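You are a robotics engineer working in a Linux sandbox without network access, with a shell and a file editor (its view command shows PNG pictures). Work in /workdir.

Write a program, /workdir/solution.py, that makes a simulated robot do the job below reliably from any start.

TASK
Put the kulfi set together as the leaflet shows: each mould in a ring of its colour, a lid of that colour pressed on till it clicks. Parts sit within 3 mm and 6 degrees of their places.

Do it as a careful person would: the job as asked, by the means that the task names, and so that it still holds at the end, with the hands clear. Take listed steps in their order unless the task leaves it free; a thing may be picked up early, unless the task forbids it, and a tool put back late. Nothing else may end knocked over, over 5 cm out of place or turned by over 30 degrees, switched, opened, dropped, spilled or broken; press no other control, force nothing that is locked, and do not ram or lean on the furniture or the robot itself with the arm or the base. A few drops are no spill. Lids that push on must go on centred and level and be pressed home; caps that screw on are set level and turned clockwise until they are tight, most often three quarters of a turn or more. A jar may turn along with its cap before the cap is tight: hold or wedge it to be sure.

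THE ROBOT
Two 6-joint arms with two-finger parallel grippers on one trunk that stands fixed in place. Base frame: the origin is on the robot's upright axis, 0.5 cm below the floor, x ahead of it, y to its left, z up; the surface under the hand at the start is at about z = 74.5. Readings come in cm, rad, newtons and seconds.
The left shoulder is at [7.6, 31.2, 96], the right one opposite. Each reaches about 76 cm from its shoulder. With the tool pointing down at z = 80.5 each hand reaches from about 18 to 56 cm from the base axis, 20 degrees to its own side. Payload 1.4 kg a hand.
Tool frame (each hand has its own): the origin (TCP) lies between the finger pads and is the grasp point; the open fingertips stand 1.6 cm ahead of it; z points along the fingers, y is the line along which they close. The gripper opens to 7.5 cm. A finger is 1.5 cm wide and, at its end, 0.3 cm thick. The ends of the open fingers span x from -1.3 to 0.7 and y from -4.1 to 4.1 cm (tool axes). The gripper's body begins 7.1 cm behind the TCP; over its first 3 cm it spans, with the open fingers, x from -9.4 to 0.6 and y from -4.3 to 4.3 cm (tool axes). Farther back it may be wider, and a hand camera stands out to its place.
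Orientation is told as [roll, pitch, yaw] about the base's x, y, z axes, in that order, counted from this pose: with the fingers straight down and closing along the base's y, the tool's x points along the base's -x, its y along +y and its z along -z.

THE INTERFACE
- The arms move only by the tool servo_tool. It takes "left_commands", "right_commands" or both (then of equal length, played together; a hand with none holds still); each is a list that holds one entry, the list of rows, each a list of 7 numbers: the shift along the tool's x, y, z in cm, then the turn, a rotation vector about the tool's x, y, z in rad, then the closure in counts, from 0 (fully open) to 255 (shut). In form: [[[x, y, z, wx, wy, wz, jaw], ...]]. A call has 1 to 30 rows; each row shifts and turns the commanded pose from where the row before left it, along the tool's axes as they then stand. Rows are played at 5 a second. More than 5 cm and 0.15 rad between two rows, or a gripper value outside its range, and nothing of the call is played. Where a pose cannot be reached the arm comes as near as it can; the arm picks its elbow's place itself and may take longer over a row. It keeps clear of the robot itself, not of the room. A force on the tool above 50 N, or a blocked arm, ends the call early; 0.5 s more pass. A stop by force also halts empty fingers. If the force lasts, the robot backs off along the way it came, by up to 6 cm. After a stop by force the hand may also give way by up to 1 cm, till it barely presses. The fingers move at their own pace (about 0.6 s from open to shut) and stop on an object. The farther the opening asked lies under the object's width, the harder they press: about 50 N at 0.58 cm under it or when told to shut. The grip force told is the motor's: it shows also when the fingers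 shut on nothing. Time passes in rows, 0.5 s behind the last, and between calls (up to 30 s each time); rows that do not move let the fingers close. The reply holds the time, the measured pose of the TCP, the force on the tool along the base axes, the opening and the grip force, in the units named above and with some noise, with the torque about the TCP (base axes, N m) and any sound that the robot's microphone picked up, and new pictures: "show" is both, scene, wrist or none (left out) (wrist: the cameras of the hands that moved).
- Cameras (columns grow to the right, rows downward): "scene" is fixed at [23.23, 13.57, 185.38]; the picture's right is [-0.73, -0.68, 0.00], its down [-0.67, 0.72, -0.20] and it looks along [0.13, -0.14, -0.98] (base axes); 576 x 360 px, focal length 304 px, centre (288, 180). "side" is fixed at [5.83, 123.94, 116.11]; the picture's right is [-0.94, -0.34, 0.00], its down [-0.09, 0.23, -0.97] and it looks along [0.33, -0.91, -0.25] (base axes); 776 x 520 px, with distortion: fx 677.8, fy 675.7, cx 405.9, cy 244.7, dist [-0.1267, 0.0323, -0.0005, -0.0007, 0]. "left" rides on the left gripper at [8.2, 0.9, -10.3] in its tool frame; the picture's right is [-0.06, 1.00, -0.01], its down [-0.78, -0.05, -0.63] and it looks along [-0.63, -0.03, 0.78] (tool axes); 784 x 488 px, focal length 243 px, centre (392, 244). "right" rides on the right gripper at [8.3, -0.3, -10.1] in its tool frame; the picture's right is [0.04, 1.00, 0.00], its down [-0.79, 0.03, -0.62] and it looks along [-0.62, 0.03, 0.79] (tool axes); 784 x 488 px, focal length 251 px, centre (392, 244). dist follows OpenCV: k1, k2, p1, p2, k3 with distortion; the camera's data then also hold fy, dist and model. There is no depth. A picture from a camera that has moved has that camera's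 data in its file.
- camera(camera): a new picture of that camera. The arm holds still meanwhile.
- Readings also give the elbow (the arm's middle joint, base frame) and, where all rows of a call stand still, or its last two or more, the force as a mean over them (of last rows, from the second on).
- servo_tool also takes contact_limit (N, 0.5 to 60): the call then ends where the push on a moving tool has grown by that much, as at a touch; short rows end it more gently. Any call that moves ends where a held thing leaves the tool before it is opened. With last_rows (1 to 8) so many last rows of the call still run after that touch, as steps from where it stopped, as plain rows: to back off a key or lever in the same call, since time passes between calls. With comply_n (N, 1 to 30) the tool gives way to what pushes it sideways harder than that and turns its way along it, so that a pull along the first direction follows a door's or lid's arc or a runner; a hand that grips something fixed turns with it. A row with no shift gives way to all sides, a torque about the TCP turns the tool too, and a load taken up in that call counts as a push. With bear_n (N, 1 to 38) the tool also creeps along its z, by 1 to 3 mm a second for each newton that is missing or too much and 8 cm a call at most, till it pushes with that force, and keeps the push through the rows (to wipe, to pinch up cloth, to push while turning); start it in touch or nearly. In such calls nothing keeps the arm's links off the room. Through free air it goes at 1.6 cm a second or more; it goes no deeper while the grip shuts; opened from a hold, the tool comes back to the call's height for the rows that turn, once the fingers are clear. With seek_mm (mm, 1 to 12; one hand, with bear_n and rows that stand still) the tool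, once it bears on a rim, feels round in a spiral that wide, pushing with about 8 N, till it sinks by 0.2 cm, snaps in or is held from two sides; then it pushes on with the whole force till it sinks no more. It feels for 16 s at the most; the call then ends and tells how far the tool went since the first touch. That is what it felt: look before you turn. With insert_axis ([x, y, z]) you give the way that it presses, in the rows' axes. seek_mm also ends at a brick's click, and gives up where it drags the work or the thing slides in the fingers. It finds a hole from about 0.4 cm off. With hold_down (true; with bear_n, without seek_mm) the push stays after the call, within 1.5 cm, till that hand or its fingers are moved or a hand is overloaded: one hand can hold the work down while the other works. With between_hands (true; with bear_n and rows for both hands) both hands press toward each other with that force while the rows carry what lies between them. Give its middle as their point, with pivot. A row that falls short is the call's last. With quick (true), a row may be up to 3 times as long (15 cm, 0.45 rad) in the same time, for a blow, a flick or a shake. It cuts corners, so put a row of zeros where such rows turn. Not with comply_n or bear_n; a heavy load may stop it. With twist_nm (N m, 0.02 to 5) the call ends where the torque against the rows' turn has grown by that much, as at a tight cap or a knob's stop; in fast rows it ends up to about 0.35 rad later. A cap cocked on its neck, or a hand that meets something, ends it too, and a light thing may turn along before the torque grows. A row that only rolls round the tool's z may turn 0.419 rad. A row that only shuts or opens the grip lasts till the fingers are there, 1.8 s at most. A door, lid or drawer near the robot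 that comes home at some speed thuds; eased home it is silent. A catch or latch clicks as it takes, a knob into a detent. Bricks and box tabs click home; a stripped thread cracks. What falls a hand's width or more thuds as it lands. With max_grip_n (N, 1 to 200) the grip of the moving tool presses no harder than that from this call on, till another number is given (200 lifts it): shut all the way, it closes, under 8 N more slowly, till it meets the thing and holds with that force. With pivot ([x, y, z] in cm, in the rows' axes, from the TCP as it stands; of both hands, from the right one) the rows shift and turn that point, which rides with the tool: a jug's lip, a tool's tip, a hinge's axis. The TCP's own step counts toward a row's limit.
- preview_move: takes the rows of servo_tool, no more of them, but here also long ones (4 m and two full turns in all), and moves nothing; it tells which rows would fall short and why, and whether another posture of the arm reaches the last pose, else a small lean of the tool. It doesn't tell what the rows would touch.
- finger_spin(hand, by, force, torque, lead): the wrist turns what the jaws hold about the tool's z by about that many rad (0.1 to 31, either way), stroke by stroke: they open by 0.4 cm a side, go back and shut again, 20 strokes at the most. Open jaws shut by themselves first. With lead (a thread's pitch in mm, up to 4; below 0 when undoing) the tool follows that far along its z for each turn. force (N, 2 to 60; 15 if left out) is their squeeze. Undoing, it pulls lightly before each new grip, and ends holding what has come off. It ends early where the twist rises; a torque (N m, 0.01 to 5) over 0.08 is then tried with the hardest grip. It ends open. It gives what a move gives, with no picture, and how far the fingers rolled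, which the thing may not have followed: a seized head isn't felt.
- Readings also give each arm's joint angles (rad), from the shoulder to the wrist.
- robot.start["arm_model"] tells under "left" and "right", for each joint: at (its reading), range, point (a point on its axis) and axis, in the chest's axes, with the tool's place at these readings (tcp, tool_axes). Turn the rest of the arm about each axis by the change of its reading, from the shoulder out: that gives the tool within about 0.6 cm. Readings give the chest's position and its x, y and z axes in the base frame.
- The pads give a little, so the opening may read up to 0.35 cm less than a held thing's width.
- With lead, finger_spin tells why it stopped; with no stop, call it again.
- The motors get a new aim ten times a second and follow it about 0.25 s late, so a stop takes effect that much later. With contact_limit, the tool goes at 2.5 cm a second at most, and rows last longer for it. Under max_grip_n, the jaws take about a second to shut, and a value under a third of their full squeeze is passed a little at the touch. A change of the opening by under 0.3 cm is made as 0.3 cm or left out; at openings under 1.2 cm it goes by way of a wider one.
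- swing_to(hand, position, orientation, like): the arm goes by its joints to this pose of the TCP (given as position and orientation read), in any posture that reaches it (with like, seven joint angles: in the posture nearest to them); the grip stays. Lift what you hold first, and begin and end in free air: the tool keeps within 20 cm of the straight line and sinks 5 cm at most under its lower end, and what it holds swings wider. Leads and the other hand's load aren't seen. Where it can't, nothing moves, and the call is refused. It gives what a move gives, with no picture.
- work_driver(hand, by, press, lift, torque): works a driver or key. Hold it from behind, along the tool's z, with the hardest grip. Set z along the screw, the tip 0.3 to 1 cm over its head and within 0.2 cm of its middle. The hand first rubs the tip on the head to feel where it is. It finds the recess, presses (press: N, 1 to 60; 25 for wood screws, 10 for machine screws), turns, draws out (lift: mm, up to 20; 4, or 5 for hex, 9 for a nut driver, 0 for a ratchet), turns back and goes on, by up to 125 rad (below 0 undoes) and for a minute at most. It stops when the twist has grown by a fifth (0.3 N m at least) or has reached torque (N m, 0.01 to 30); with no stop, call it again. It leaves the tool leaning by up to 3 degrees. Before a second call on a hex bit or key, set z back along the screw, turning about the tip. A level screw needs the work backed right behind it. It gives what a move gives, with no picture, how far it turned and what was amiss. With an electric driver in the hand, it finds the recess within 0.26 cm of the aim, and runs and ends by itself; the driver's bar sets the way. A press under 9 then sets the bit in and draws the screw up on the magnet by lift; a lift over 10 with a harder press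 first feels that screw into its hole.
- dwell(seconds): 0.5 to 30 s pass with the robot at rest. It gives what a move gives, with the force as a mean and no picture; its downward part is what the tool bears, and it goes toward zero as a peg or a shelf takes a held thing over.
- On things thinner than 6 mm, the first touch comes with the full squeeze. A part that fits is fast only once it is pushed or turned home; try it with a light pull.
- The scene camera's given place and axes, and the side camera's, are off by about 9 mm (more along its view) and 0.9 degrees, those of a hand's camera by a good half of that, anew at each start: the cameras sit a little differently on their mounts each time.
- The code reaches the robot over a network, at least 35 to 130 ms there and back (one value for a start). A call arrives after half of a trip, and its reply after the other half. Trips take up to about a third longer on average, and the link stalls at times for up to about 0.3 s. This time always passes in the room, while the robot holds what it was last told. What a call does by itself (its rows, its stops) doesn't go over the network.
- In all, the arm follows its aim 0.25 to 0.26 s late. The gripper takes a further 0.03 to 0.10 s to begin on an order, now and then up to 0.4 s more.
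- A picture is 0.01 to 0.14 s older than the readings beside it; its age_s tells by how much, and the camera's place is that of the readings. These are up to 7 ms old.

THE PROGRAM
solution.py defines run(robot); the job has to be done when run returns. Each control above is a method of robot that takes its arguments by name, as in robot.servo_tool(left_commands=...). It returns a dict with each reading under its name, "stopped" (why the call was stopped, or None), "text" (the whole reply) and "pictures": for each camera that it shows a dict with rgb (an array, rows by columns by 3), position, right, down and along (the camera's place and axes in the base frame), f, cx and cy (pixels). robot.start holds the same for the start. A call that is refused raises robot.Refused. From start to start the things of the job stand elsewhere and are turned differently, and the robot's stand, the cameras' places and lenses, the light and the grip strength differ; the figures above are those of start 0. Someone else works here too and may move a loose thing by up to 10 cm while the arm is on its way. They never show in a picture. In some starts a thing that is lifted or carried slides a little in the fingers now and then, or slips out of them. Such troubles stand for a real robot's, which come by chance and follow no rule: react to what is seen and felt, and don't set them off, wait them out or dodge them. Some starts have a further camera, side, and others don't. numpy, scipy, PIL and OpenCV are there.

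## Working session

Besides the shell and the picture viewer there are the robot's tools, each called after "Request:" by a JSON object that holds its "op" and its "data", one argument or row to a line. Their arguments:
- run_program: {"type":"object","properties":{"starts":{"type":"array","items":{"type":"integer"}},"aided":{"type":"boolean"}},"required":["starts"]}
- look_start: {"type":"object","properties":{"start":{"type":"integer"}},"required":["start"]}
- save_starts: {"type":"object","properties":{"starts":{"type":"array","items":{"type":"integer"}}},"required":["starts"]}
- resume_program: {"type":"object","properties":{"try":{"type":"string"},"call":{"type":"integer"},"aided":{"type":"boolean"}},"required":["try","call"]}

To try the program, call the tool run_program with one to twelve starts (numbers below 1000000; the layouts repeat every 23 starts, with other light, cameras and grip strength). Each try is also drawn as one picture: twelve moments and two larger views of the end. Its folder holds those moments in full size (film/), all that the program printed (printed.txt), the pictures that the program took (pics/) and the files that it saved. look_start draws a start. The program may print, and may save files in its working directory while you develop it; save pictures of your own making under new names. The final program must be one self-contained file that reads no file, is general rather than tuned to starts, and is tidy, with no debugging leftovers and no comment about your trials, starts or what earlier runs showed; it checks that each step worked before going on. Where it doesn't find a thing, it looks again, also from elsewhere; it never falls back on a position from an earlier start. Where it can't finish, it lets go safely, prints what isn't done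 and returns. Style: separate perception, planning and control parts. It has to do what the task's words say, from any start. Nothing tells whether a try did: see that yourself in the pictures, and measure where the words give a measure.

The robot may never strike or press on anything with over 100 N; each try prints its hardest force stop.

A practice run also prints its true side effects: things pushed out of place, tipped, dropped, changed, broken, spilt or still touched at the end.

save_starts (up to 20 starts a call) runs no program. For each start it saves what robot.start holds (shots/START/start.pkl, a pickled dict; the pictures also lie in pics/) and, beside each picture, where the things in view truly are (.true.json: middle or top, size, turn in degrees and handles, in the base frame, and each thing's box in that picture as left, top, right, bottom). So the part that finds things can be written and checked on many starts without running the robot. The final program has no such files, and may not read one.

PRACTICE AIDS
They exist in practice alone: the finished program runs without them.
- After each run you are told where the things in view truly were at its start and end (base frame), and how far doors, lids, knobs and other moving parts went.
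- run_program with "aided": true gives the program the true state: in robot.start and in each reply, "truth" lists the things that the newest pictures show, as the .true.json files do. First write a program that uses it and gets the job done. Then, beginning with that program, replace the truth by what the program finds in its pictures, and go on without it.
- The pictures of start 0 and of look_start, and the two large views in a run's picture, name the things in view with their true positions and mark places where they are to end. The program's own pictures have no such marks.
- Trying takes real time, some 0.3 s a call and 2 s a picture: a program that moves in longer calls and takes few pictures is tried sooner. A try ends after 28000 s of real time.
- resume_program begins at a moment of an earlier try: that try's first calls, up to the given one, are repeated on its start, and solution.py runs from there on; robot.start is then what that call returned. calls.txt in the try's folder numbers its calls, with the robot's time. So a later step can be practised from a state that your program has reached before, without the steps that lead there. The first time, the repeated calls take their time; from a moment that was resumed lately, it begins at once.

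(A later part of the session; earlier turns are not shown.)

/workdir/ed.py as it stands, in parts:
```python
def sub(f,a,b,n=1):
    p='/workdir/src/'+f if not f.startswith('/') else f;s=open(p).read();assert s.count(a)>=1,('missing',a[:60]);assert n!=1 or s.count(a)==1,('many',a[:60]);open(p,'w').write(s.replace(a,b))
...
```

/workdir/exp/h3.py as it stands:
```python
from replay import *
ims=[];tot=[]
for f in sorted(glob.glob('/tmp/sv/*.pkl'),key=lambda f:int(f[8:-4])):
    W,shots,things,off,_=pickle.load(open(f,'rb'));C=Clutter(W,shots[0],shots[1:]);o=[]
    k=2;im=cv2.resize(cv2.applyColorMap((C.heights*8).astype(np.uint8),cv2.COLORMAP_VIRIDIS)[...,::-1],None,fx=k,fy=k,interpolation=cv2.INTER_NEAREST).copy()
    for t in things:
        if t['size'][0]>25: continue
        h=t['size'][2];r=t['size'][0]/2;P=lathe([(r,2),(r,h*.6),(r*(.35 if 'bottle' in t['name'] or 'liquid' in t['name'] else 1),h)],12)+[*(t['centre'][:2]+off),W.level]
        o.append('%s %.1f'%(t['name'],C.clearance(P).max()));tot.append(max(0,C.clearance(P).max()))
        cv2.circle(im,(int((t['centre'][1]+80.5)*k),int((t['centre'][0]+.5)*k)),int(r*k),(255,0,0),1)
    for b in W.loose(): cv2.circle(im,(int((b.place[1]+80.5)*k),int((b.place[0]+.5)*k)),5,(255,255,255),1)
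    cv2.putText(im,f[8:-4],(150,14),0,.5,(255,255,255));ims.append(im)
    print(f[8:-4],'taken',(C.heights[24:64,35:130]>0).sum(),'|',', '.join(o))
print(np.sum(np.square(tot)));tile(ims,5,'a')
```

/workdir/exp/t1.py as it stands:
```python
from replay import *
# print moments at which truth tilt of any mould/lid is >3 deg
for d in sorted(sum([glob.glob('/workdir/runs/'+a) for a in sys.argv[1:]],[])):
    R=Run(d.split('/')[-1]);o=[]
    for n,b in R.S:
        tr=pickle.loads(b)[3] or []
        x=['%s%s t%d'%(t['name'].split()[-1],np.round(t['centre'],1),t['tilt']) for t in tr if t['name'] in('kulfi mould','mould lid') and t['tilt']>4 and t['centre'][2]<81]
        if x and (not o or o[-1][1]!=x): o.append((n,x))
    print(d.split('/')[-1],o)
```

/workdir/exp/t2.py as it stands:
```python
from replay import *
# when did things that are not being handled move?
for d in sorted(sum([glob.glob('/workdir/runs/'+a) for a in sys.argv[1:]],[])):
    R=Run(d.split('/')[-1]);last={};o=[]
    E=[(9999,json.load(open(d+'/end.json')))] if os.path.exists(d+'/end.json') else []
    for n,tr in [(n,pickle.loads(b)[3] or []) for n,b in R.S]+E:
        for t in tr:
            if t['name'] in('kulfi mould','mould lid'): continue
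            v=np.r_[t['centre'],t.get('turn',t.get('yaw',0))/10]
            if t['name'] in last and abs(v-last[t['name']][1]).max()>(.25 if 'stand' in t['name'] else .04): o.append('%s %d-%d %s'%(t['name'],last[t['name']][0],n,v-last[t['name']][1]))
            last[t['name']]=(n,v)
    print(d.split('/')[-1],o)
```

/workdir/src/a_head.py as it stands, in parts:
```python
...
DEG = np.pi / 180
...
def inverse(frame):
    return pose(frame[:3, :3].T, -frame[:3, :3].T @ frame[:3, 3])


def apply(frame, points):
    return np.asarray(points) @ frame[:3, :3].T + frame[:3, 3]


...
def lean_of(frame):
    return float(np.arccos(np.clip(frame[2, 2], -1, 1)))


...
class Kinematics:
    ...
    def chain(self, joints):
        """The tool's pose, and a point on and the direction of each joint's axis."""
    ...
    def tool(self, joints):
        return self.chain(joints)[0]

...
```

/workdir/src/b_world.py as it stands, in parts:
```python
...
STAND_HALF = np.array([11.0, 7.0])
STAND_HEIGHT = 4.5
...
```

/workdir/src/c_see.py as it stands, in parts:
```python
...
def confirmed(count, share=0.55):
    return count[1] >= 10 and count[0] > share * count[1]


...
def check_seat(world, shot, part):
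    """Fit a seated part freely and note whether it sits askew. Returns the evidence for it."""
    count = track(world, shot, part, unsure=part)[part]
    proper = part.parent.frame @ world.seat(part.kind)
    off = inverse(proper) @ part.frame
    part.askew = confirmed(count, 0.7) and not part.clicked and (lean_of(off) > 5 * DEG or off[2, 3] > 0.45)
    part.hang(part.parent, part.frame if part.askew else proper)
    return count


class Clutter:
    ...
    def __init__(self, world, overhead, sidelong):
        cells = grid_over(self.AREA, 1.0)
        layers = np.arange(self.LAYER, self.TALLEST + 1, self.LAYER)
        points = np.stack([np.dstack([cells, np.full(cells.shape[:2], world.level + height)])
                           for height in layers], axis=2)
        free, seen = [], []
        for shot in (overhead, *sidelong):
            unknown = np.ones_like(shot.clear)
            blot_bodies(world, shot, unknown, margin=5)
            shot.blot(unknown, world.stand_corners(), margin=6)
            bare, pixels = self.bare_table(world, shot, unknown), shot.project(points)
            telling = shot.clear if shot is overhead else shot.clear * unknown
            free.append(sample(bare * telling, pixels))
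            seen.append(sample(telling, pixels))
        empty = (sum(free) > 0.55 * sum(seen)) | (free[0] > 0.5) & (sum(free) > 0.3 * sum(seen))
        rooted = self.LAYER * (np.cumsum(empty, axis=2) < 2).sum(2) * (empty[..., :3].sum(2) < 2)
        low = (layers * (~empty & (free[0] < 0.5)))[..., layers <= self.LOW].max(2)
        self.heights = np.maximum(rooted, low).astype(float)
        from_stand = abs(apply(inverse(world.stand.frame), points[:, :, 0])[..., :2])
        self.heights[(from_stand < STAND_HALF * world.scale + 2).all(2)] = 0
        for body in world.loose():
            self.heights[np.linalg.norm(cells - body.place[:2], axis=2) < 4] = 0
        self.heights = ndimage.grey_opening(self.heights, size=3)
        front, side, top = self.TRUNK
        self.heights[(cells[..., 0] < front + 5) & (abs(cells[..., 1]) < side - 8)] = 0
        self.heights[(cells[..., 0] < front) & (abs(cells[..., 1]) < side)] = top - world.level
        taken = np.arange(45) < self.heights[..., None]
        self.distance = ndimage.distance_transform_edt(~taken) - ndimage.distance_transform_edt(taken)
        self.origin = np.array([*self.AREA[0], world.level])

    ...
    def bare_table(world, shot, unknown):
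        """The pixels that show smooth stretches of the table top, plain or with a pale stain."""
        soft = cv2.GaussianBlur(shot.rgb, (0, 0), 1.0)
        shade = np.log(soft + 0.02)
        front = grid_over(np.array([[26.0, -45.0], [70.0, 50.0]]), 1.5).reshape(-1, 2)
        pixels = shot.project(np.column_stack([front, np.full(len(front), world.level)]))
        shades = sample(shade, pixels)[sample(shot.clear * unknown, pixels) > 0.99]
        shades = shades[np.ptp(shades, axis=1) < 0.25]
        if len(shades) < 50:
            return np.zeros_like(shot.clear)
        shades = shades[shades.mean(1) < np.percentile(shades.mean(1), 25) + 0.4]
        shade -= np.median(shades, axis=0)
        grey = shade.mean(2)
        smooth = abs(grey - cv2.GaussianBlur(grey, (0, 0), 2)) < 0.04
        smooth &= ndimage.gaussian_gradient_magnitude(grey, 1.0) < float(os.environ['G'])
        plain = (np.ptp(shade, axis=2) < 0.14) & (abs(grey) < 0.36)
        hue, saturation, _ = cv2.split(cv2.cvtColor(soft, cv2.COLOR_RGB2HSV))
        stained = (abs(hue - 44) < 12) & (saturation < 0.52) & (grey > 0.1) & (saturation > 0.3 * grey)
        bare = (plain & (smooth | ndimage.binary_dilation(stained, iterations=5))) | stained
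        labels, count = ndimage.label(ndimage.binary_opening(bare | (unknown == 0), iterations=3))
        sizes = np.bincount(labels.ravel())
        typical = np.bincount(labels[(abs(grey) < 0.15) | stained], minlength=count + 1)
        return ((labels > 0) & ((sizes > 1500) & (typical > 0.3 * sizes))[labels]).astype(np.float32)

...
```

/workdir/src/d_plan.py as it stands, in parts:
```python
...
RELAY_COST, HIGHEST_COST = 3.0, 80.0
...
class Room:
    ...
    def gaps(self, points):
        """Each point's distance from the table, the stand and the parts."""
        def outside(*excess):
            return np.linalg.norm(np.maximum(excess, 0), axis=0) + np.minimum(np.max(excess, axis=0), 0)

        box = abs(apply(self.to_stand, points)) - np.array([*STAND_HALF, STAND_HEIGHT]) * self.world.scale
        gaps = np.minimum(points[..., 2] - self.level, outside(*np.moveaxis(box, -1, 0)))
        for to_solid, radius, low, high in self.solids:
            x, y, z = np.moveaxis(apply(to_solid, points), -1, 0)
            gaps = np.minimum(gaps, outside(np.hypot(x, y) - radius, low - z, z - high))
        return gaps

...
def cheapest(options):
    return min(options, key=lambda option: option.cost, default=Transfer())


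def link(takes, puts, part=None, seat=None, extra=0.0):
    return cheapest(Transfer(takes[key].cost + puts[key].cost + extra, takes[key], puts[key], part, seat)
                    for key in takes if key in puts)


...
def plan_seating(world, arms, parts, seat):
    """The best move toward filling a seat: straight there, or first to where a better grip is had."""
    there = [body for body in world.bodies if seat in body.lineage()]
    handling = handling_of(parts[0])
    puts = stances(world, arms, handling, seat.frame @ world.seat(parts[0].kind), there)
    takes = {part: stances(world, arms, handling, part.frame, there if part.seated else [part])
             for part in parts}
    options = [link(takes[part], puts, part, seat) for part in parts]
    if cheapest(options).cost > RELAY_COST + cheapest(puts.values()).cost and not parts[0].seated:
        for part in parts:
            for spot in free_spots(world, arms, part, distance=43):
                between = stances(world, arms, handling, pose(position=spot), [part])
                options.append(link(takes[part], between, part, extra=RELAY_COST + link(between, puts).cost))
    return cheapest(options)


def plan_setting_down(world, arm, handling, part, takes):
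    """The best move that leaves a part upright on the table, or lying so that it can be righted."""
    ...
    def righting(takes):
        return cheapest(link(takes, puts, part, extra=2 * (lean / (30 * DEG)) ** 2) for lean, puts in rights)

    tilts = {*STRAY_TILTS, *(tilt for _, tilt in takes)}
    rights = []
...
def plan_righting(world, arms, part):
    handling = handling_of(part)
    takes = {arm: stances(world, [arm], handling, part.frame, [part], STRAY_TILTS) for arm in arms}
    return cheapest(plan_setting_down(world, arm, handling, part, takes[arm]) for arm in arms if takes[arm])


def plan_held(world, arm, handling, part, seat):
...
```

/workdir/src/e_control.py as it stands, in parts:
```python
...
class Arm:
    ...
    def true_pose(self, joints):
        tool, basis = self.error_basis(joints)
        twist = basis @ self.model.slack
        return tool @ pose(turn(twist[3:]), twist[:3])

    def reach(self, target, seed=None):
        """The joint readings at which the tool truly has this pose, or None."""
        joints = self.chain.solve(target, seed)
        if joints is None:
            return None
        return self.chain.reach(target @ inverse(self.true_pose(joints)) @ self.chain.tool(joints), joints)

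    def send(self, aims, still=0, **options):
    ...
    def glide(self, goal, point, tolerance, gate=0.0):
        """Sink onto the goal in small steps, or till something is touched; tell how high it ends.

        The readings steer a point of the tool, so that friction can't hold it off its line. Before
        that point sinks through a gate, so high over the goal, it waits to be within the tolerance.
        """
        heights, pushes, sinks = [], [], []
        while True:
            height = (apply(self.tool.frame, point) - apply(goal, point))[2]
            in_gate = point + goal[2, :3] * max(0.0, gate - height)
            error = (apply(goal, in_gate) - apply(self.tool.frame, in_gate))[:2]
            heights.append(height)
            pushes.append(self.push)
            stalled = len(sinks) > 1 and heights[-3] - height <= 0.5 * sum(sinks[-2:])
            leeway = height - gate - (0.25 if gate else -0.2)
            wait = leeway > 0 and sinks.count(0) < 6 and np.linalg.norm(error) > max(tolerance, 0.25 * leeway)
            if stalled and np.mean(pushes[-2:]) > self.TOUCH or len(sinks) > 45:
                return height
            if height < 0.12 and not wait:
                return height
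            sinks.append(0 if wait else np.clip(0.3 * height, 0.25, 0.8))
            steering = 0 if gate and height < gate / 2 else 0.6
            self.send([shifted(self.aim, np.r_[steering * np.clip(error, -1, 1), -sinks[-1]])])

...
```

```bash
cd /workdir && cat lib.py ed.py; cat exp/replay.py | head -60; sed -i "s/float(os.environ\['G'\])/0.022/; s/(abs(grey) < 0.36)/(grey > -0.36) \& (grey < float(os.environ['G']))/" src/c_see.py && cd exp && (G=0.25 python h3.py > /tmp/a0 &  G=0.18 python h3.py > /tmp/a1; wait); paste -d'\n' /tmp/a0 /tmp/a1
```

```text
import glob,os,sys
os.environ['OMP_NUM_THREADS']='1';os.environ['OPENBLAS_NUM_THREADS']='1'
for f in sorted(glob.glob('/workdir/src/*.py')): exec(compile(open(f).read(),f,'exec'))
from tools import *
np.set_printoptions(precision=2,suppress=True,linewidth=200)
def tool(r,h): return pose(Rotation.from_euler('xyz',r[h+'_orientation']).as_matrix()@FINGERS_DOWN,r[h+'_position'])
def draw(world,shot,k=2,flip=False):
    im=cv2.resize((shot.rgb*(0.6+0.4*shot.clear[...,None])*255).clip(0,255).astype(np.uint8),None,fx=k,fy=k)
    for o in outlines(world,shot):
        d,ok=measure(shot,o,3)
        for p,g in zip(o.pixels,ok&(abs(d)<1.5)): cv2.circle(im,tuple(((p+.5)*k*16-8).astype(int).tolist()),18,(0,255,255) if g else (255,0,0),-1,cv2.LINE_AA,4)
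    return im[::-1,::-1] if flip else im
def sub(f,a,b,n=1):
    p='/workdir/src/'+f if not f.startswith('/') else f;s=open(p).read();assert s.count(a)>=1,('missing',a[:60]);assert n!=1 or s.count(a)==1,('many',a[:60]);open(p,'w').write(s.replace(a,b))
def between(f,a,b,new):
    p='/workdir/src/'+f if not f.startswith('/') else f;s=open(p).read();i=s.index(a);j=s.index(b,i+1) if b else len(s);open(p,'w').write(s[:i]+new+s[j:])
import sys;sys.path.insert(0,'/workdir')
from lib import *
class Run:
    def __init__(s,d):
        s.d=glob.glob('/workdir/runs/'+d)[0];s.S,s.heights,s.start=pickle.load(open(s.d+'/snaps.pkl','rb'))
        cams=[int(l.split()[0]) for l in open(s.d+'/calls.txt') if l.split()[-1]=='camera']
        pics=[f for f in sorted(glob.glob(s.d+'/pics/*.png'),key=lambda f:int(os.path.basename(f).split('_')[0])) if not os.path.basename(f).startswith('000_')]
        s.pic=dict(zip(cams,pics));s.calls=[n for n,_ in s.S]
    def picture(s,n):
        f=s.pic[n];p=json.load(open(f[:-4]+'.json'));p['rgb']=np.array(Image.open(f).convert('RGB'));return p
    def at(s,n):
        world,sh,extra,tr=pickle.loads([b for c,b in s.S if c==n][0]);shots=[]
        for carrier,mount,focal,k,w in sh:
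            shot=Shot(s.picture(k),carrier,mount);shot.w=w;shot.hand=s.pic[k].split('_')[-1][:-4]
            if w is not None: shot.hide_gripper(w)
            shots.append(shot)
        if s.heights is not None:
            c=world.clutter=Clutter.__new__(Clutter);c.heights=s.heights;c.origin=np.array([*c.AREA[0],world.level])
            if not hasattr(s,'dist'): t=np.arange(45)<s.heights[...,None];s.dist=ndimage.distance_transform_edt(~t)-ndimage.distance_transform_edt(t)
            c.distance=s.dist
        return world,shots,extra,tr
2 taken 85 | mill case -0.3, vacuum flask -0.9, tumbler -0.3
2 taken 85 | mill case -0.3, vacuum flask -0.9, tumbler -0.3
3 taken 51 | steel tumbler 2.2
3 taken 51 | steel tumbler 2.2
4 taken 316 | washing-up liquid 0.9, mill case 2.6
4 taken 317 | washing-up liquid 0.9, mill case 2.6
5 taken 177 | tumbler 3.5, mill case 2.9, steel tumbler 2.3
5 taken 177 | tumbler 3.2, mill case 2.9, steel tumbler 2.2
6 taken 81 | dark green bottle -0.8
6 taken 81 | dark green bottle -0.8
7 taken 11 | kitchen roll -0.6
7 taken 11 | kitchen roll -0.6
8 taken 377 | kitchen roll -0.8, water bottle -0.2, mill case -1.8
8 taken 377 | kitchen roll -0.8, water bottle -0.2, mill case -1.8
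9 taken 98 | tumbler 1.9
9 taken 98 | tumbler 1.9
12 taken 149 | 
12 taken 151 | 
13 taken 182 | steel tumbler 0.9
13 taken 182 | steel tumbler 0.9
14 taken 25 | pepper mill 1.6
14 taken 25 | pepper mill 1.6
15 taken 267 | dark green bottle -0.5, canister 0.3, steel tumbler 1.9
15 taken 267 | dark green bottle -0.5, canister -0.8, steel tumbler 1.9
16 taken 353 | mill case 1.1, canister 0.4, kitchen roll -0.5
16 taken 353 | mill case 1.1, canister 0.4, kitchen roll -0.5
17 taken 79 | pepper mill 1.6, dark green bottle -1.0
17 taken 79 | pepper mill 1.6, dark green bottle -1.0
18 taken 210 | pepper mill 0.1
18 taken 210 | pepper mill 0.1
19 taken 1 | canister -1.1
19 taken 1 | canister -1.1
20 taken 76 | dark green bottle -0.1, canister -0.1, pepper mill 1.4
20 taken 76 | dark green bottle -0.1, canister -0.1, pepper mill 1.4
21 taken 65 | washing-up liquid 1.1, tumbler 3.4
21 taken 65 | washing-up liquid 1.1, tumbler 2.4
22 taken 161 | kitchen roll -0.1
22 taken 162 | kitchen roll -0.1
67.37791212014324
58.83170233370578
```

View /workdir/v/a.png

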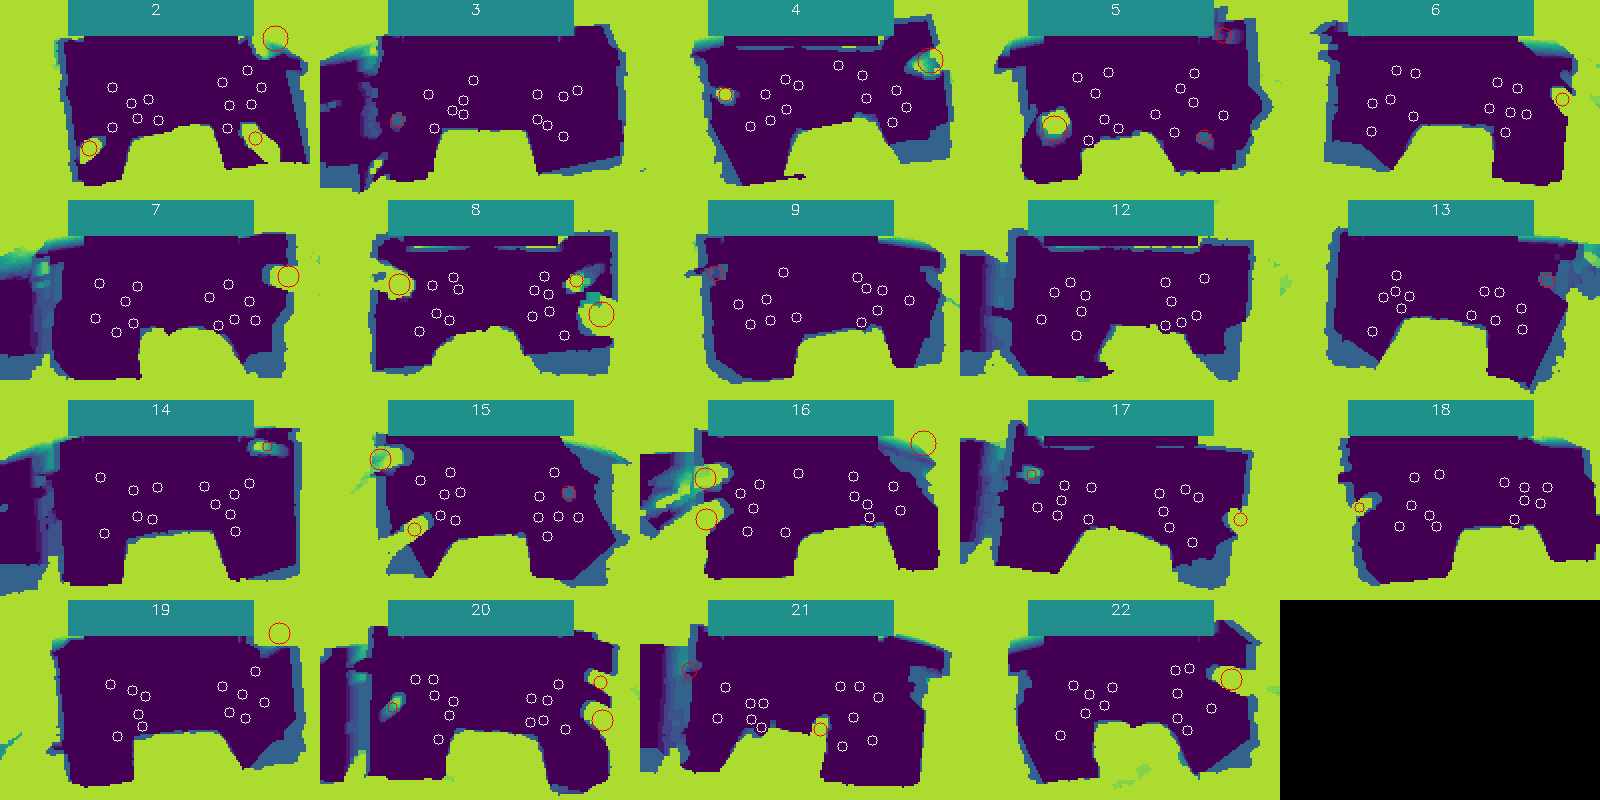

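```bash
cd /workdir && python - <<'E'
from ed import *
sub('c_see.py','''        self.heights = ndimage.grey_opening(self.heights, size=3)
        front, side, top = self.TRUNK
        self.heights[(cells[..., 0] < front + 5) & (abs(cells[..., 1]) < side - 8)] = 0
''','''        front, side, top = self.TRUNK
        self.heights[(cells[..., 0] < front + 6) & (abs(cells[..., 1]) < side - 8)] = 0
        self.heights = ndimage.grey_opening(self.heights, size=3)
''')
sub('c_see.py','''    part.askew = confirmed(count, 0.7) and not part.clicked and (lean_of(off) > 5 * DEG or off[2, 3] > 0.45)
''','''    amiss = lean_of(off) > 5 * DEG or off[2, 3] > 0.45
    part.askew = amiss and confirmed(count, 0.7) and not part.clicked
''')
sub('d_plan.py','''        box = abs(apply(self.to_stand, points)) - np.array([*STAND_HALF, STAND_HEIGHT]) * self.world.scale
''','''        box = abs(apply(self.to_stand, points)) - np.r_[STAND_HALF, STAND_HEIGHT] * self.world.scale
''')
sub('d_plan.py','''                options.append(link(takes[part], between, part, extra=RELAY_COST + link(between, puts).cost))
''','''                onward = RELAY_COST + link(between, puts).cost
                options.append(link(takes[part], between, part, extra=onward))
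''')
sub('d_plan.py','''        return cheapest(link(takes, puts, part, extra=2 * (lean / (30 * DEG)) ** 2) for lean, puts in rights)
''','''        return cheapest(link(takes, puts, part, extra=2 * (lean / (30 * DEG)) ** 2)
                        for lean, puts in rights)
''')
sub('d_plan.py','''    return cheapest(plan_setting_down(world, arm, handling, part, takes[arm]) for arm in arms if takes[arm])
''','''    return cheapest(plan_setting_down(world, arm, handling, part, takes[arm])
                    for arm in arms if takes[arm])
''')
sub('e_control.py','''        return self.chain.reach(target @ inverse(self.true_pose(joints)) @ self.chain.tool(joints), joints)
''','''        misreading = inverse(self.true_pose(joints)) @ self.chain.tool(joints)
        return self.chain.reach(target @ misreading, joints)
''')
sub('e_control.py','''            wait = leeway > 0 and sinks.count(0) < 6 and np.linalg.norm(error) > max(tolerance, 0.25 * leeway)
''','''            off_line = np.linalg.norm(error) > max(tolerance, 0.25 * leeway)
            wait = off_line and leeway > 0 and sinks.count(0) < 6
''')
E
./build.sh; cat exp/sum.py exp/ev.sh; cd exp; python h3.py | tail -1
```

```text
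1905 solution.py
import glob,sys,json,re,numpy as np,os
for d in sorted(sum([glob.glob('/workdir/runs/%s*'%a) for a in sys.argv[1:]],[]),key=lambda d:(d.split('/')[-1][:3],int(d.split('start')[-1].split('_')[0]))):
    if not os.path.exists(d+'/trace.txt'): print(d,'no trace');continue
    T=open(d+'/trace.txt').read().split('\n');o=''
    if os.path.exists(d+'/end.json'):
        E=json.load(open(d+'/end.json'));st=[t for t in E if t['name']=='kulfi stand']
        M=[t for t in E if t['name']=='kulfi mould'];L=[t for t in E if t['name']=='mould lid']
        z=st[0]['centre'][2] if st else 76
        gm=[m for m in M if st and np.linalg.norm(np.subtract(m['centre'],st[0]['centre'])[:2])<9 and m['tilt']<4]
        gl=[l for l in L if l['tilt']<4 and any(np.linalg.norm(np.subtract(l['centre'],m['centre'])[:2])<.25 for m in gm)]
        o='%s m%d l%d dz %.1f'%('OK  ' if len(gl)==6 else 'FAIL',len(gm),len(gl),np.ptp([l['centre'][2] for l in gl]) if gl else 0)
    F=[int(re.findall(r'F \[([^\]]*)\]',l)[0].split()[2]) for l in T if ' mv ' in l and 'snap' in l]
    ev=[]
    for l in T:
        w=l.split()
        if 'SETBACK' in l: ev.append(w[0]+' '+' '.join(w[2:]).replace('the ','').replace('is not where it was','moved').replace('arm stopped in','')[:60])
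        elif 'ASKEW' in l: ev.append(' '.join(w))
        elif 'HIGH' in l: ev.append(w[0]+' HIGH')
        elif 'Traceback' in l: ev.append('CRASH')
    print(d.split('/')[-1],o,T[-2].split()[0] if T[-2] else '','snaps',F,'|','; '.join(ev[:7]),'...%d'%len(ev) if len(ev)>7 else '')
for d in /workdir/runs/$1*; do echo == $(basename $d); grep "SCEN\|PLAN\|SETB\|HIGH\|ASKEW\|!!\|WORLD" $d/trace.txt | python -c "
import sys,re
for l in sys.stdin: print(re.sub(r' [pyg][ml]\[[^]]*\](?!STRAY)','',l.rstrip())[:170])"; done
66.6197462105325
```

Request:
{"op": "run_program", "data": {
  "starts": [46,47,56,57,45,53],
  "aided": true
}}

```text
start 46: the program ran to its end; ended at 732 s after 585 calls; force stops 0; side effects: none; picture: runs/019_start46/film.png
truly, at the start (base frame, cm): kulfi stand middle [50.8, 5.4, 76.6], turned -86.0 degrees; kulfi mould middle [63.3, -14.9, 78.7], turned 100.0 degrees; kulfi mould middle [64.4, 31.8, 78.7], turned 120.0 degrees; kulfi mould middle [51.2, -21.7, 78.7], turned 114.0 degrees; kulfi mould middle [58.9, -21.0, 78.7], turned 69.0 degrees; kulfi mould middle [62.3, 23.8, 78.7], turned 85.0 degrees; kulfi mould middle [44.6, 25.0, 78.7], turned 123.0 degrees; mould lid middle [43.7, -29.5, 75.8], turned 100.0 degrees; mould lid middle [44.1, 46.7, 75.8], turned 37.0 degrees; mould lid middle [60.5, -27.4, 75.8], turned 92.0 degrees; mould lid middle [58.6, 40.1, 75.8], turned 72.0 degrees; mould lid middle [50.5, -13.3, 75.8], turned 58.0 degrees; mould lid middle [54.1, 27.9, 75.8], turned 119.0 degrees; canister middle [34.2, -46.9, 82.7], turned -122.0 degrees; dark green bottle middle [67.1, -47.6, 87.1], turned -164.0 degrees
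truly, at the end (base frame, cm): kulfi stand middle [50.8, 5.4, 76.6], turned -86.0 degrees; kulfi mould middle [47.1, 11.9, 79.4], turned 89.0 degrees; kulfi mould middle [53.7, 12.3, 79.4], turned 98.0 degrees; kulfi mould middle [47.5, 5.2, 79.4], turned 157.0 degrees; kulfi mould middle [54.2, 5.7, 79.4], turned 104.0 degrees; kulfi mould middle [48.1, -1.4, 79.4], turned 72.0 degrees; kulfi mould middle [54.7, -1.0, 79.4], turned 74.0 degrees; mould lid middle [47.1, 11.9, 84.1], turned 145.0 degrees; mould lid middle [53.7, 12.3, 84.1], turned -7.0 degrees; mould lid middle [47.5, 5.2, 84.1], turned 130.0 degrees; mould lid middle [54.2, 5.7, 84.1], turned 34.0 degrees; mould lid middle [48.1, -1.4, 84.1], turned 72.0 degrees; mould lid middle [54.7, -1.0, 84.1], turned 89.0 degrees; canister middle [34.2, -46.9, 82.7], turned -122.0 degrees
calls 584 cpu 31

start 47: the program ran to its end; ended at 877 s after 657 calls; force stops 0; side effects: none; picture: runs/019_start47/film.png
truly, at the start (base frame, cm): kulfi stand middle [46.1, 9.1, 76.2], turned -126.0 degrees; kulfi mould middle [56.8, 41.1, 78.3], turned 39.0 degrees; kulfi mould middle [53.9, 31.8, 78.3], turned 92.0 degrees; kulfi mould middle [66.4, -19.1, 78.3], turned 121.0 degrees; kulfi mould middle [43.8, -21.7, 78.3], turned 94.0 degrees; kulfi mould middle [60.2, -7.3, 78.3], turned 92.0 degrees; kulfi mould middle [39.6, 29.8, 78.3], turned 98.0 degrees; mould lid middle [50.7, -30.5, 75.3], turned 127.0 degrees; mould lid middle [40.4, 37.1, 75.3], turned 114.0 degrees; mould lid middle [56.1, -18.7, 75.3], turned 90.0 degrees; mould lid middle [49.4, 46.8, 75.3], turned 94.0 degrees; mould lid middle [67.4, 45.3, 75.3], turned 75.0 degrees; mould lid middle [45.6,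 -12.1, 75.3], turned 58.0 degrees; dark green bottle middle [35.7, -44.0, 86.5], turned 164.0 degrees; water bottle middle [64.6, -35.6, 87.3], turned -81.0 degrees
truly, at the end (base frame, cm): kulfi stand middle [46.2, 9.1, 76.2], turned -126.0 degrees; kulfi mould middle [53.0, 12.7, 79.0], turned 32.0 degrees; kulfi mould middle [47.4, 16.7, 79.0], turned 100.0 degrees; kulfi mould middle [43.5, 11.1, 79.0], turned 129.0 degrees; kulfi mould middle [49.0, 7.1, 79.0], turned 119.0 degrees; kulfi mould middle [39.4, 5.5, 79.0], turned 63.0 degrees; kulfi mould middle [45.0, 1.6, 79.0], turned 118.0 degrees; mould lid middle [47.4, 16.7, 83.8], turned 177.0 degrees; mould lid middle [53.0, 12.7, 83.8], turned 88.0 degrees; mould lid middle [43.5, 11.1, 83.8], turned 125.0 degrees; mould lid middle [49.0, 7.1, 83.8], turned 46.0 degrees; mould lid middle [39.4, 5.5, 83.8], turned 26.0 degrees; mould lid middle [45.0, 1.6, 83.8], turned 73.0 degrees; dark green bottle middle [35.7, -44.0, 86.5], turned 164.0 degrees
Looking again, as the pink lid is not where it was.
calls 656 cpu 40

start 56: the program ran to its end; ended at 759 s after 595 calls; force stops 0; side effects: none; picture: runs/019_start56/film.png
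truly, at the start (base frame, cm): kulfi stand middle [44.5, 3.3, 76.8], turned -74.0 degrees; kulfi mould middle [65.3, -20.7, 79.0], turned 105.0 degrees; kulfi mould middle [47.4, 22.9, 79.0], turned 75.0 degrees; kulfi mould middle [55.0, 20.6, 79.0], turned 58.0 degrees; kulfi mould middle [63.2, 29.8, 79.0], turned 75.0 degrees; kulfi mould middle [58.1, -11.8, 79.0], turned 52.0 degrees; kulfi mould middle [42.6, -21.7, 79.0], turned 73.0 degrees; mould lid middle [54.1, 41.5, 76.0], turned 111.0 degrees; mould lid middle [39.4, 32.9, 76.0], turned 108.0 degrees; mould lid middle [67.2, -32.9, 76.0], turned 92.0 degrees; mould lid middle [40.5, -14.9, 76.0], turned 68.0 degrees; mould lid middle [65.3, 41.9, 76.0], turned 59.0 degrees; mould lid middle [56.6, -31.6, 76.0], turned 133.0 degrees; steel tumbler middle [32.1, 50.2, 79.2], turned -103.0 degrees; vacuum flask middle [41.1, -45.3, 87.8], turned 51.0 degrees
truly, at the end (base frame, cm): kulfi stand middle [44.5, 3.3, 76.8], turned -74.0 degrees; kulfi mould middle [39.2, 9.0, 79.7], turned 106.0 degrees; kulfi mould middle [46.0, 10.9, 79.7], turned 59.0 degrees; kulfi mould middle [47.9, 4.2, 79.7], turned 35.0 degrees; kulfi mould middle [41.2, 2.3, 79.7], turned 76.0 degrees; kulfi mould middle [43.1, -4.5, 79.7], turned 107.0 degrees; kulfi mould middle [49.8, -2.4, 79.7], turned 133.0 degrees; mould lid middle [39.2, 9.0, 84.7], turned 65.0 degrees; mould lid middle [46.0, 10.9, 84.7], turned 78.0 degrees; mould lid middle [41.2, 2.3, 84.7], turned 138.0 degrees; mould lid middle [47.9, 4.2, 84.7], turned 85.0 degrees; mould lid middle [43.1, -4.5, 84.7], turned 3.0 degrees; mould lid middle [49.8, -2.4, 84.7], turned 168.0 degrees; steel tumbler middle [32.1, 50.2, 79.2], turned -103.0 degrees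; vacuum flask middle [41.1, -45.3, 87.8], turned 51.0 degrees
calls 594 cpu 35

start 57: the program ran to its end; ended at 819 s after 634 calls; force stops 0; side effects: none; picture: runs/019_start57/film.png
truly, at the start (base frame, cm): kulfi stand middle [50.4, 10.1, 76.3], turned -101.0 degrees; kulfi mould middle [62.6, 33.7, 78.3], turned 84.0 degrees; kulfi mould middle [45.6, -20.5, 78.3], turned 63.0 degrees; kulfi mould middle [53.0, -20.6, 78.3], turned 41.0 degrees; kulfi mould middle [62.0, 13.0, 78.3], turned 70.0 degrees; kulfi mould middle [59.5, 22.9, 78.3], turned 84.0 degrees; kulfi mould middle [57.5, -11.5, 78.3], turned 79.0 degrees; mould lid middle [55.2, -35.8, 75.4], turned 113.0 degrees; mould lid middle [46.6, -7.0, 75.4], turned 53.0 degrees; mould lid middle [68.0, 43.0, 75.4], turned 100.0 degrees; mould lid middle [47.7, -34.5, 75.4], turned 94.0 degrees; mould lid middle [49.5, 39.0, 75.4], turned 102.0 degrees; mould lid middle [43.1, 34.1, 75.4], turned 99.0 degrees; steel tumbler middle [39.6, 60.3, 78.8], turned -133.0 degrees
truly, at the end (base frame, cm): kulfi stand middle [50.5, 10.1, 76.3], turned -101.0 degrees; kulfi mould middle [55.1, 16.0, 79.0], turned 64.0 degrees; kulfi mould middle [48.4, 17.4, 79.0], turned 89.0 degrees; kulfi mould middle [53.8, 9.5, 79.0], turned 69.0 degrees; kulfi mould middle [47.2, 10.8, 79.0], turned 138.0 degrees; kulfi mould middle [45.9, 4.1, 79.0], turned 11.0 degrees; kulfi mould middle [52.6, 2.8, 79.0], turned 120.0 degrees; mould lid middle [48.4, 17.4, 83.8], turned 168.0 degrees; mould lid middle [55.1, 16.0, 83.8], turned 80.0 degrees; mould lid middle [53.8, 9.5, 83.8], turned 65.0 degrees; mould lid middle [47.2, 10.8, 83.8], turned 146.0 degrees; mould lid middle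 [52.6, 2.8, 83.8], turned 60.0 degrees; mould lid middle [45.9, 4.1, 83.8], turned 59.0 degrees; steel tumbler middle [39.6, 60.3, 78.8], turned -133.0 degrees
Looking again, as the green mould is not where it was.
calls 633 cpu 39

start 45: the program ran to its end; ended at 772 s after 594 calls; force stops 0; side effects: none; picture: runs/019_start45/film.png
truly, at the start (base frame, cm): kulfi stand middle [51.6, 13.2, 76.5], turned -67.0 degrees; kulfi mould middle [52.5, -8.3, 78.6], turned 78.0 degrees; kulfi mould middle [56.4, -17.7, 78.6], turned 104.0 degrees; kulfi mould middle [59.2, 28.5, 78.6], turned 115.0 degrees; kulfi mould middle [65.3, 33.1, 78.6], turned 91.0 degrees; kulfi mould middle [46.6, -15.6, 78.6], turned 99.0 degrees; kulfi mould middle [46.4, 28.5, 78.6], turned 101.0 degrees; mould lid middle [42.3, -23.8, 75.7], turned 43.0 degrees; mould lid middle [34.0, 34.6, 75.7], turned 73.0 degrees; mould lid middle [67.3, -30.3, 75.7], turned 51.0 degrees; mould lid middle [43.3, -4.4, 75.7], turned 133.0 degrees; mould lid middle [54.4, 45.3, 75.7], turned 79.0 degrees; mould lid middle [35.1, 27.7, 75.7], turned 69.0 degrees; kitchen roll middle [39.3, 55.3, 85.9], turned 154.0 degrees
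truly, at the end (base frame, cm): kulfi stand middle [51.6, 13.2, 76.5], turned -67.0 degrees; kulfi mould middle [52.2, 20.6, 79.2], turned 106.0 degrees; kulfi mould middle [46.0, 18.1, 79.2], turned 139.0 degrees; kulfi mould middle [54.8, 14.4, 79.2], turned 99.0 degrees; kulfi mould middle [48.6, 12.0, 79.2], turned 29.0 degrees; kulfi mould middle [51.2, 5.8, 79.2], turned 144.0 degrees; kulfi mould middle [57.4, 8.4, 79.2], turned 40.0 degrees; mould lid middle [46.0, 18.1, 84.0], turned 84.0 degrees; mould lid middle [52.2, 20.6, 84.0], turned 54.0 degrees; mould lid middle [48.6, 12.0, 84.0], turned 95.0 degrees; mould lid middle [54.8, 14.4, 84.0], turned 171.0 degrees; mould lid middle [51.2, 5.8, 84.0], turned 34.0 degrees; mould lid middle [57.4, 8.4, 84.0], turned 76.0 degrees; kitchen roll middle [39.3, 55.3, 85.9], turned 154.0 degrees
calls 593 cpu 32

start 53: the program ran to its end; ended at 861 s after 630 calls; force stops 0; side effects: none; picture: runs/019_start53/film.png
truly, at the start (base frame, cm): kulfi stand middle [52.4, 8.8, 75.8], turned -52.0 degrees; kulfi mould middle [58.8, 37.4, 77.9], turned 56.0 degrees; kulfi mould middle [65.6, -22.2, 77.9], turned 81.0 degrees; kulfi mould middle [47.6, 24.7, 77.9], turned 51.0 degrees; kulfi mould middle [60.8, -13.5, 77.9], turned 68.0 degrees; kulfi mould middle [61.5, 29.3, 77.9], turned 76.0 degrees; kulfi mould middle [50.0, -17.8, 77.9], turned 108.0 degrees; mould lid middle [49.3, 44.6, 75.0], turned 118.0 degrees; mould lid middle [41.0, -30.8, 75.0], turned 55.0 degrees; mould lid middle [40.8, 34.0, 75.0], turned 88.0 degrees; mould lid middle [58.6, -32.9, 75.0], turned 89.0 degrees; mould lid middle [59.2, 47.7, 75.0], turned 94.0 degrees; mould lid middle [42.0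, -11.8, 75.0], turned 119.0 degrees; kitchen roll middle [37.9, 63.6, 85.1], turned -60.0 degrees
truly, at the end (base frame, cm): kulfi stand middle [52.4, 8.8, 75.8], turned -52.0 degrees; kulfi mould middle [50.9, 16.3, 78.6], turned 44.0 degrees; kulfi mould middle [45.5, 12.1, 78.6], turned 120.0 degrees; kulfi mould middle [55.2, 10.9, 78.6], turned 29.0 degrees; kulfi mould middle [49.7, 6.7, 78.6], turned 59.0 degrees; kulfi mould middle [54.0, 1.3, 78.6], turned 83.0 degrees; kulfi mould middle [59.3, 5.6, 78.6], turned 143.0 degrees; mould lid middle [50.9, 16.3, 83.5], turned 83.0 degrees; mould lid middle [45.5, 12.1, 83.5], turned 102.0 degrees; mould lid middle [55.2, 10.9, 83.5], turned 60.0 degrees; mould lid middle [49.7, 6.7, 83.5], turned 131.0 degrees; mould lid middle [54.0, 1.3, 83.5], turned 45.0 degrees; mould lid middle [59.3, 5.6, 83.5], turned 167.0 degrees; kitchen roll middle [37.9, 63.6, 85.1], turned -60.0 degrees
Looking again, as the arm stopped in row 7 (left hand): the held thing left the tool.
calls 629 cpu 38
```

```bash
cd /workdir; python exp/sum.py 019; cd exp; python t1.py '019*' | tail -20; python t2.py '019*' | tail; grep -n -B8 -A25 "left the tool" ../runs/019_start53/trace.txt | cut -c1-220 | head -70
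```

```text
019_start45 OK   m6 l6 dz 0.0 593 snaps [5, 9, 4, 8, 4, 1] |  
019_start46 OK   m6 l6 dz 0.0 584 snaps [7, 6, 8, 5, 6, 6] |  
019_start47 OK   m6 l6 dz 0.0 656 snaps [22, 22, 24, 21, 18, 19] | 322 pink lid moved; 526 HIGH 
019_start53 OK   m6 l6 dz 0.0 629 snaps [13, 11, 11, 19, 16, 14] | 428  row 7 (left hand): held thing left tool 
019_start56 OK   m6 l6 dz 0.0 594 snaps [10, 10, 8, 9, 7, 8] |  
019_start57 OK   m6 l6 dz 0.0 633 snaps [22, 18, 17, 23, 14, 20] | 29 green mould moved 
019_start45 []
019_start46 []
019_start47 []
019_start53 []
019_start56 []
019_start57 []
019_start45 []
019_start46 []
019_start47 []
019_start53 []
019_start56 []
019_start57 []
468- 421       mv l 1 [40.35 33.9  77.06] lag [ 0.1  -0.04  0.3 ] F [0 1 2] w 3.76 dq -0.1 -0.5 -0.1 0.3 -0.5 -0.1   
469- 422       mv l 1 [40.42 33.87 76.95] lag [ 0.2  -0.07  0.44] F [0 0 1] w 3.76 dq -0.0 -0.7 -0.1 0.3 -0.5 -0.1   
470- 423       mv l 1 [40.25 33.91 76.66] lag [ 0.1  -0.05  0.4 ] F [0 0 1] w 3.76 dq -0.0 -0.8 -0.1 0.5 -0.5 -0.1   
471- 424       mv l 1 [40.31 33.92 76.42] lag [ 0.13 -0.04  0.41] F [-1  0  1] w 3.76 dq -0.1 -0.8 -0.0 0.4 -0.5 -0.1   
472- 425       mv l 1 [40.35 33.95 76.14] lag [0.17 0.   0.38] F [0 0 2] w 3.76 dq -0.2 -0.7 -0.1 0.4 -0.5 -0.1   
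473- 425     glide [-0.05 -0.05  0.16  0.21  0.11  0.03] 
474- 426       mv l 6 [40.33 33.94 76.08] lag [ 0.15 -0.01  0.32] F [-2  0  3] w 1.36 dq -0.2 -0.6 0.1 -0.0 -0.5 -0.2   
475- 427       mv l 7 [39.62 33.9  81.08] lag [-0.56 -0.05 -0.68] F [ 0 -1 -1] w 1.34 dq -0.2 0.7 0.8 -0.3 -0.5 -0.2   
476: 428       mv l 21 [43.62 30.91 89.83] lag [-11.04  19.68  -0.75] F [-2  1  0] w 0.02 dq -23.2 -33.2 52.8 -18.5 -5.5 -10.2 stopped in row 7 (left hand): the held thing left the tool; the commanded pose is now the mea
477: 428   !! stopped in row 7 (left hand): the held thing left the tool; the commanded pose is now the measured one thud
478: 428 SETBACK the arm stopped in row 7 (left hand): the held thing left the tool
479- 429       mv l 12 [ 29.94  26.06 106.57] lag [ 0.3   0.23 -0.43] F [ 0  1 -1] w 0.02 dq -0.4 0.8 0.4 -0.5 0.3 -0.3   
480- 430       mv l 2 [ 29.65  25.75 107.06] lag [ 0.01 -0.08  0.06] F [ 1  1 -1] w 0.02 dq 0.2 0.1 -0.2 0.2 0.0 0.0   
481- 432 WORLD True 1.0s s 0.9758 z 74.21 stand [52.82  8.49] -52.2 yl[ 42.5 -12. ] yl[59.9 47.2] pl[ 58.8 -32.9] pl[38.9 34.1] []
482- 432 PLAN 0.9s pink lid [38.89 34.1 ] left t26 h7 c0.1 -> left t26 h-21 c0.1  c0.2
483- 433       mv l 17 [37.68 33.76 83.38] lag [ 0.14 -0.58  0.88] F [ 0 -1  0] w 3.62 dq 0.7 -1.8 -0.1 0.9 -0.6 0.6   
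484- 434    track cam [ 0.03 -0.11 -0.37  0.15 -0.07  0.15] tgt [38.91 34.1  74.21] 61/61 61/61
485- 435       mv l 2 [37.78 34.25 81.19] lag [ 0.14 -0.79  0.92] F [ 0 -1  0] w 3.62 dq 0.8 -1.9 0.0 1.2 -0.9 1.0   
486- 436       mv l 1 [37.93 34.43 80.45] lag [ 0.3  -0.75  0.96] F [-1  0  1] w 3.62 dq 0.8 -1.8 -0.3 1.2 -0.8 1.0   
487- 437       mv l 1 [37.74 34.39 79.79] lag [ 0.21 -0.8   0.86] F [-1  0  1] w 3.62 dq 1.0 -1.8 0.1 1.0 -0.8 1.2   
488- 438       mv l 1 [37.75 34.44 79.43] lag [ 0.21 -0.8   0.86] F [ 0 -1  1] w 3.62 dq 0.9 -1.9 0.2 0.9 -0.8 1.2   
489- 439       mv l 1 [37.82 34.47 79.2 ] lag [ 0.27 -0.78  0.88] F [ 1 -1  1] w 3.62 dq 0.8 -1.9 0.1 0.9 -0.8 1.2   
490- 440       mv l 1 [37.76 34.47 78.96] lag [ 0.25 -0.77  0.89] F [0 0 2] w 3.62 dq 0.8 -1.9 0.1 0.9 -0.8 1.2   
491- 441       mv l 1 [37.73 34.45 78.68] lag [ 0.22 -0.79  0.86] F [-1  0  1] w 3.62 dq 0.9 -1.9 0.1 1.0 -0.8 1.2   
492- 441     glide [ 0.03  0.01 -0.06  0.35 -0.15 -0.16] 
493- 442    track cam [-0.03 -0.11 -0.43  0.17 -0.17  0.09] tgt [38.89 34.08 74.21] 69/70 69/70
494- 443       mv l 1 [37.81 34.47 77.94] lag [ 0.3  -0.76  0.84] F [1 0 1] w 3.62 dq 0.8 -1.9 0.1 0.8 -0.8 1.0   
495- 444       mv l 1 [37.72 34.46 77.48] lag [ 0.27 -0.75  0.87] F [0 1 1] w 3.62 dq 0.8 -2.0 0.1 1.0 -0.8 1.1   
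496- 445       mv l 1 [37.83 34.48 77.1 ] lag [ 0.37 -0.72  0.84] F [0 0 1] w 3.62 dq 0.9 -1.7 -0.0 1.0 -0.8 1.1   
497- 446       mv l 1 [37.69 34.47 76.85] lag [ 0.3  -0.71  0.84] F [ 1 -1  2] w 3.62 dq 0.7 -1.8 0.1 0.8 -0.8 1.1   
498- 447       mv l 1 [37.75 34.45 76.59] lag [ 0.33 -0.72  0.83] F [0 0 2] w 3.62 dq 0.8 -1.8 0.1 0.9 -0.8 1.1   
499- 448       mv l 1 [37.69 34.44 76.37] lag [ 0.28 -0.72  0.86] F [0 0 1] w 3.62 dq 0.7 -2.0 0.2 0.9 -0.8 1.0   
500- 448     glide [ 0.04  0.   -0.04  0.43 -0.02 -0.18] 
501- 449       mv l 6 [37.64 34.52 76.23] lag [ 0.23 -0.64  0.72] F [1 0 2] w 1.34 dq 0.8 -1.7 0.3 0.6 -0.6 0.9   
502- 450       mv l 7 [36.96 34.47 81.36] lag [-0.45 -0.69 -0.15] F [ 1  0 -1] w 1.34 dq 0.7 -0.7 1.2 -0.3 -0.6 0.9   
503- 451       mv l 22 [54.16 10.92 92.25] lag [-0.28 -0.39  1.57] F [1 1 1] w 1.34 dq 0.4 -1.7 -0.4 0.8 -0.4 0.0   
```

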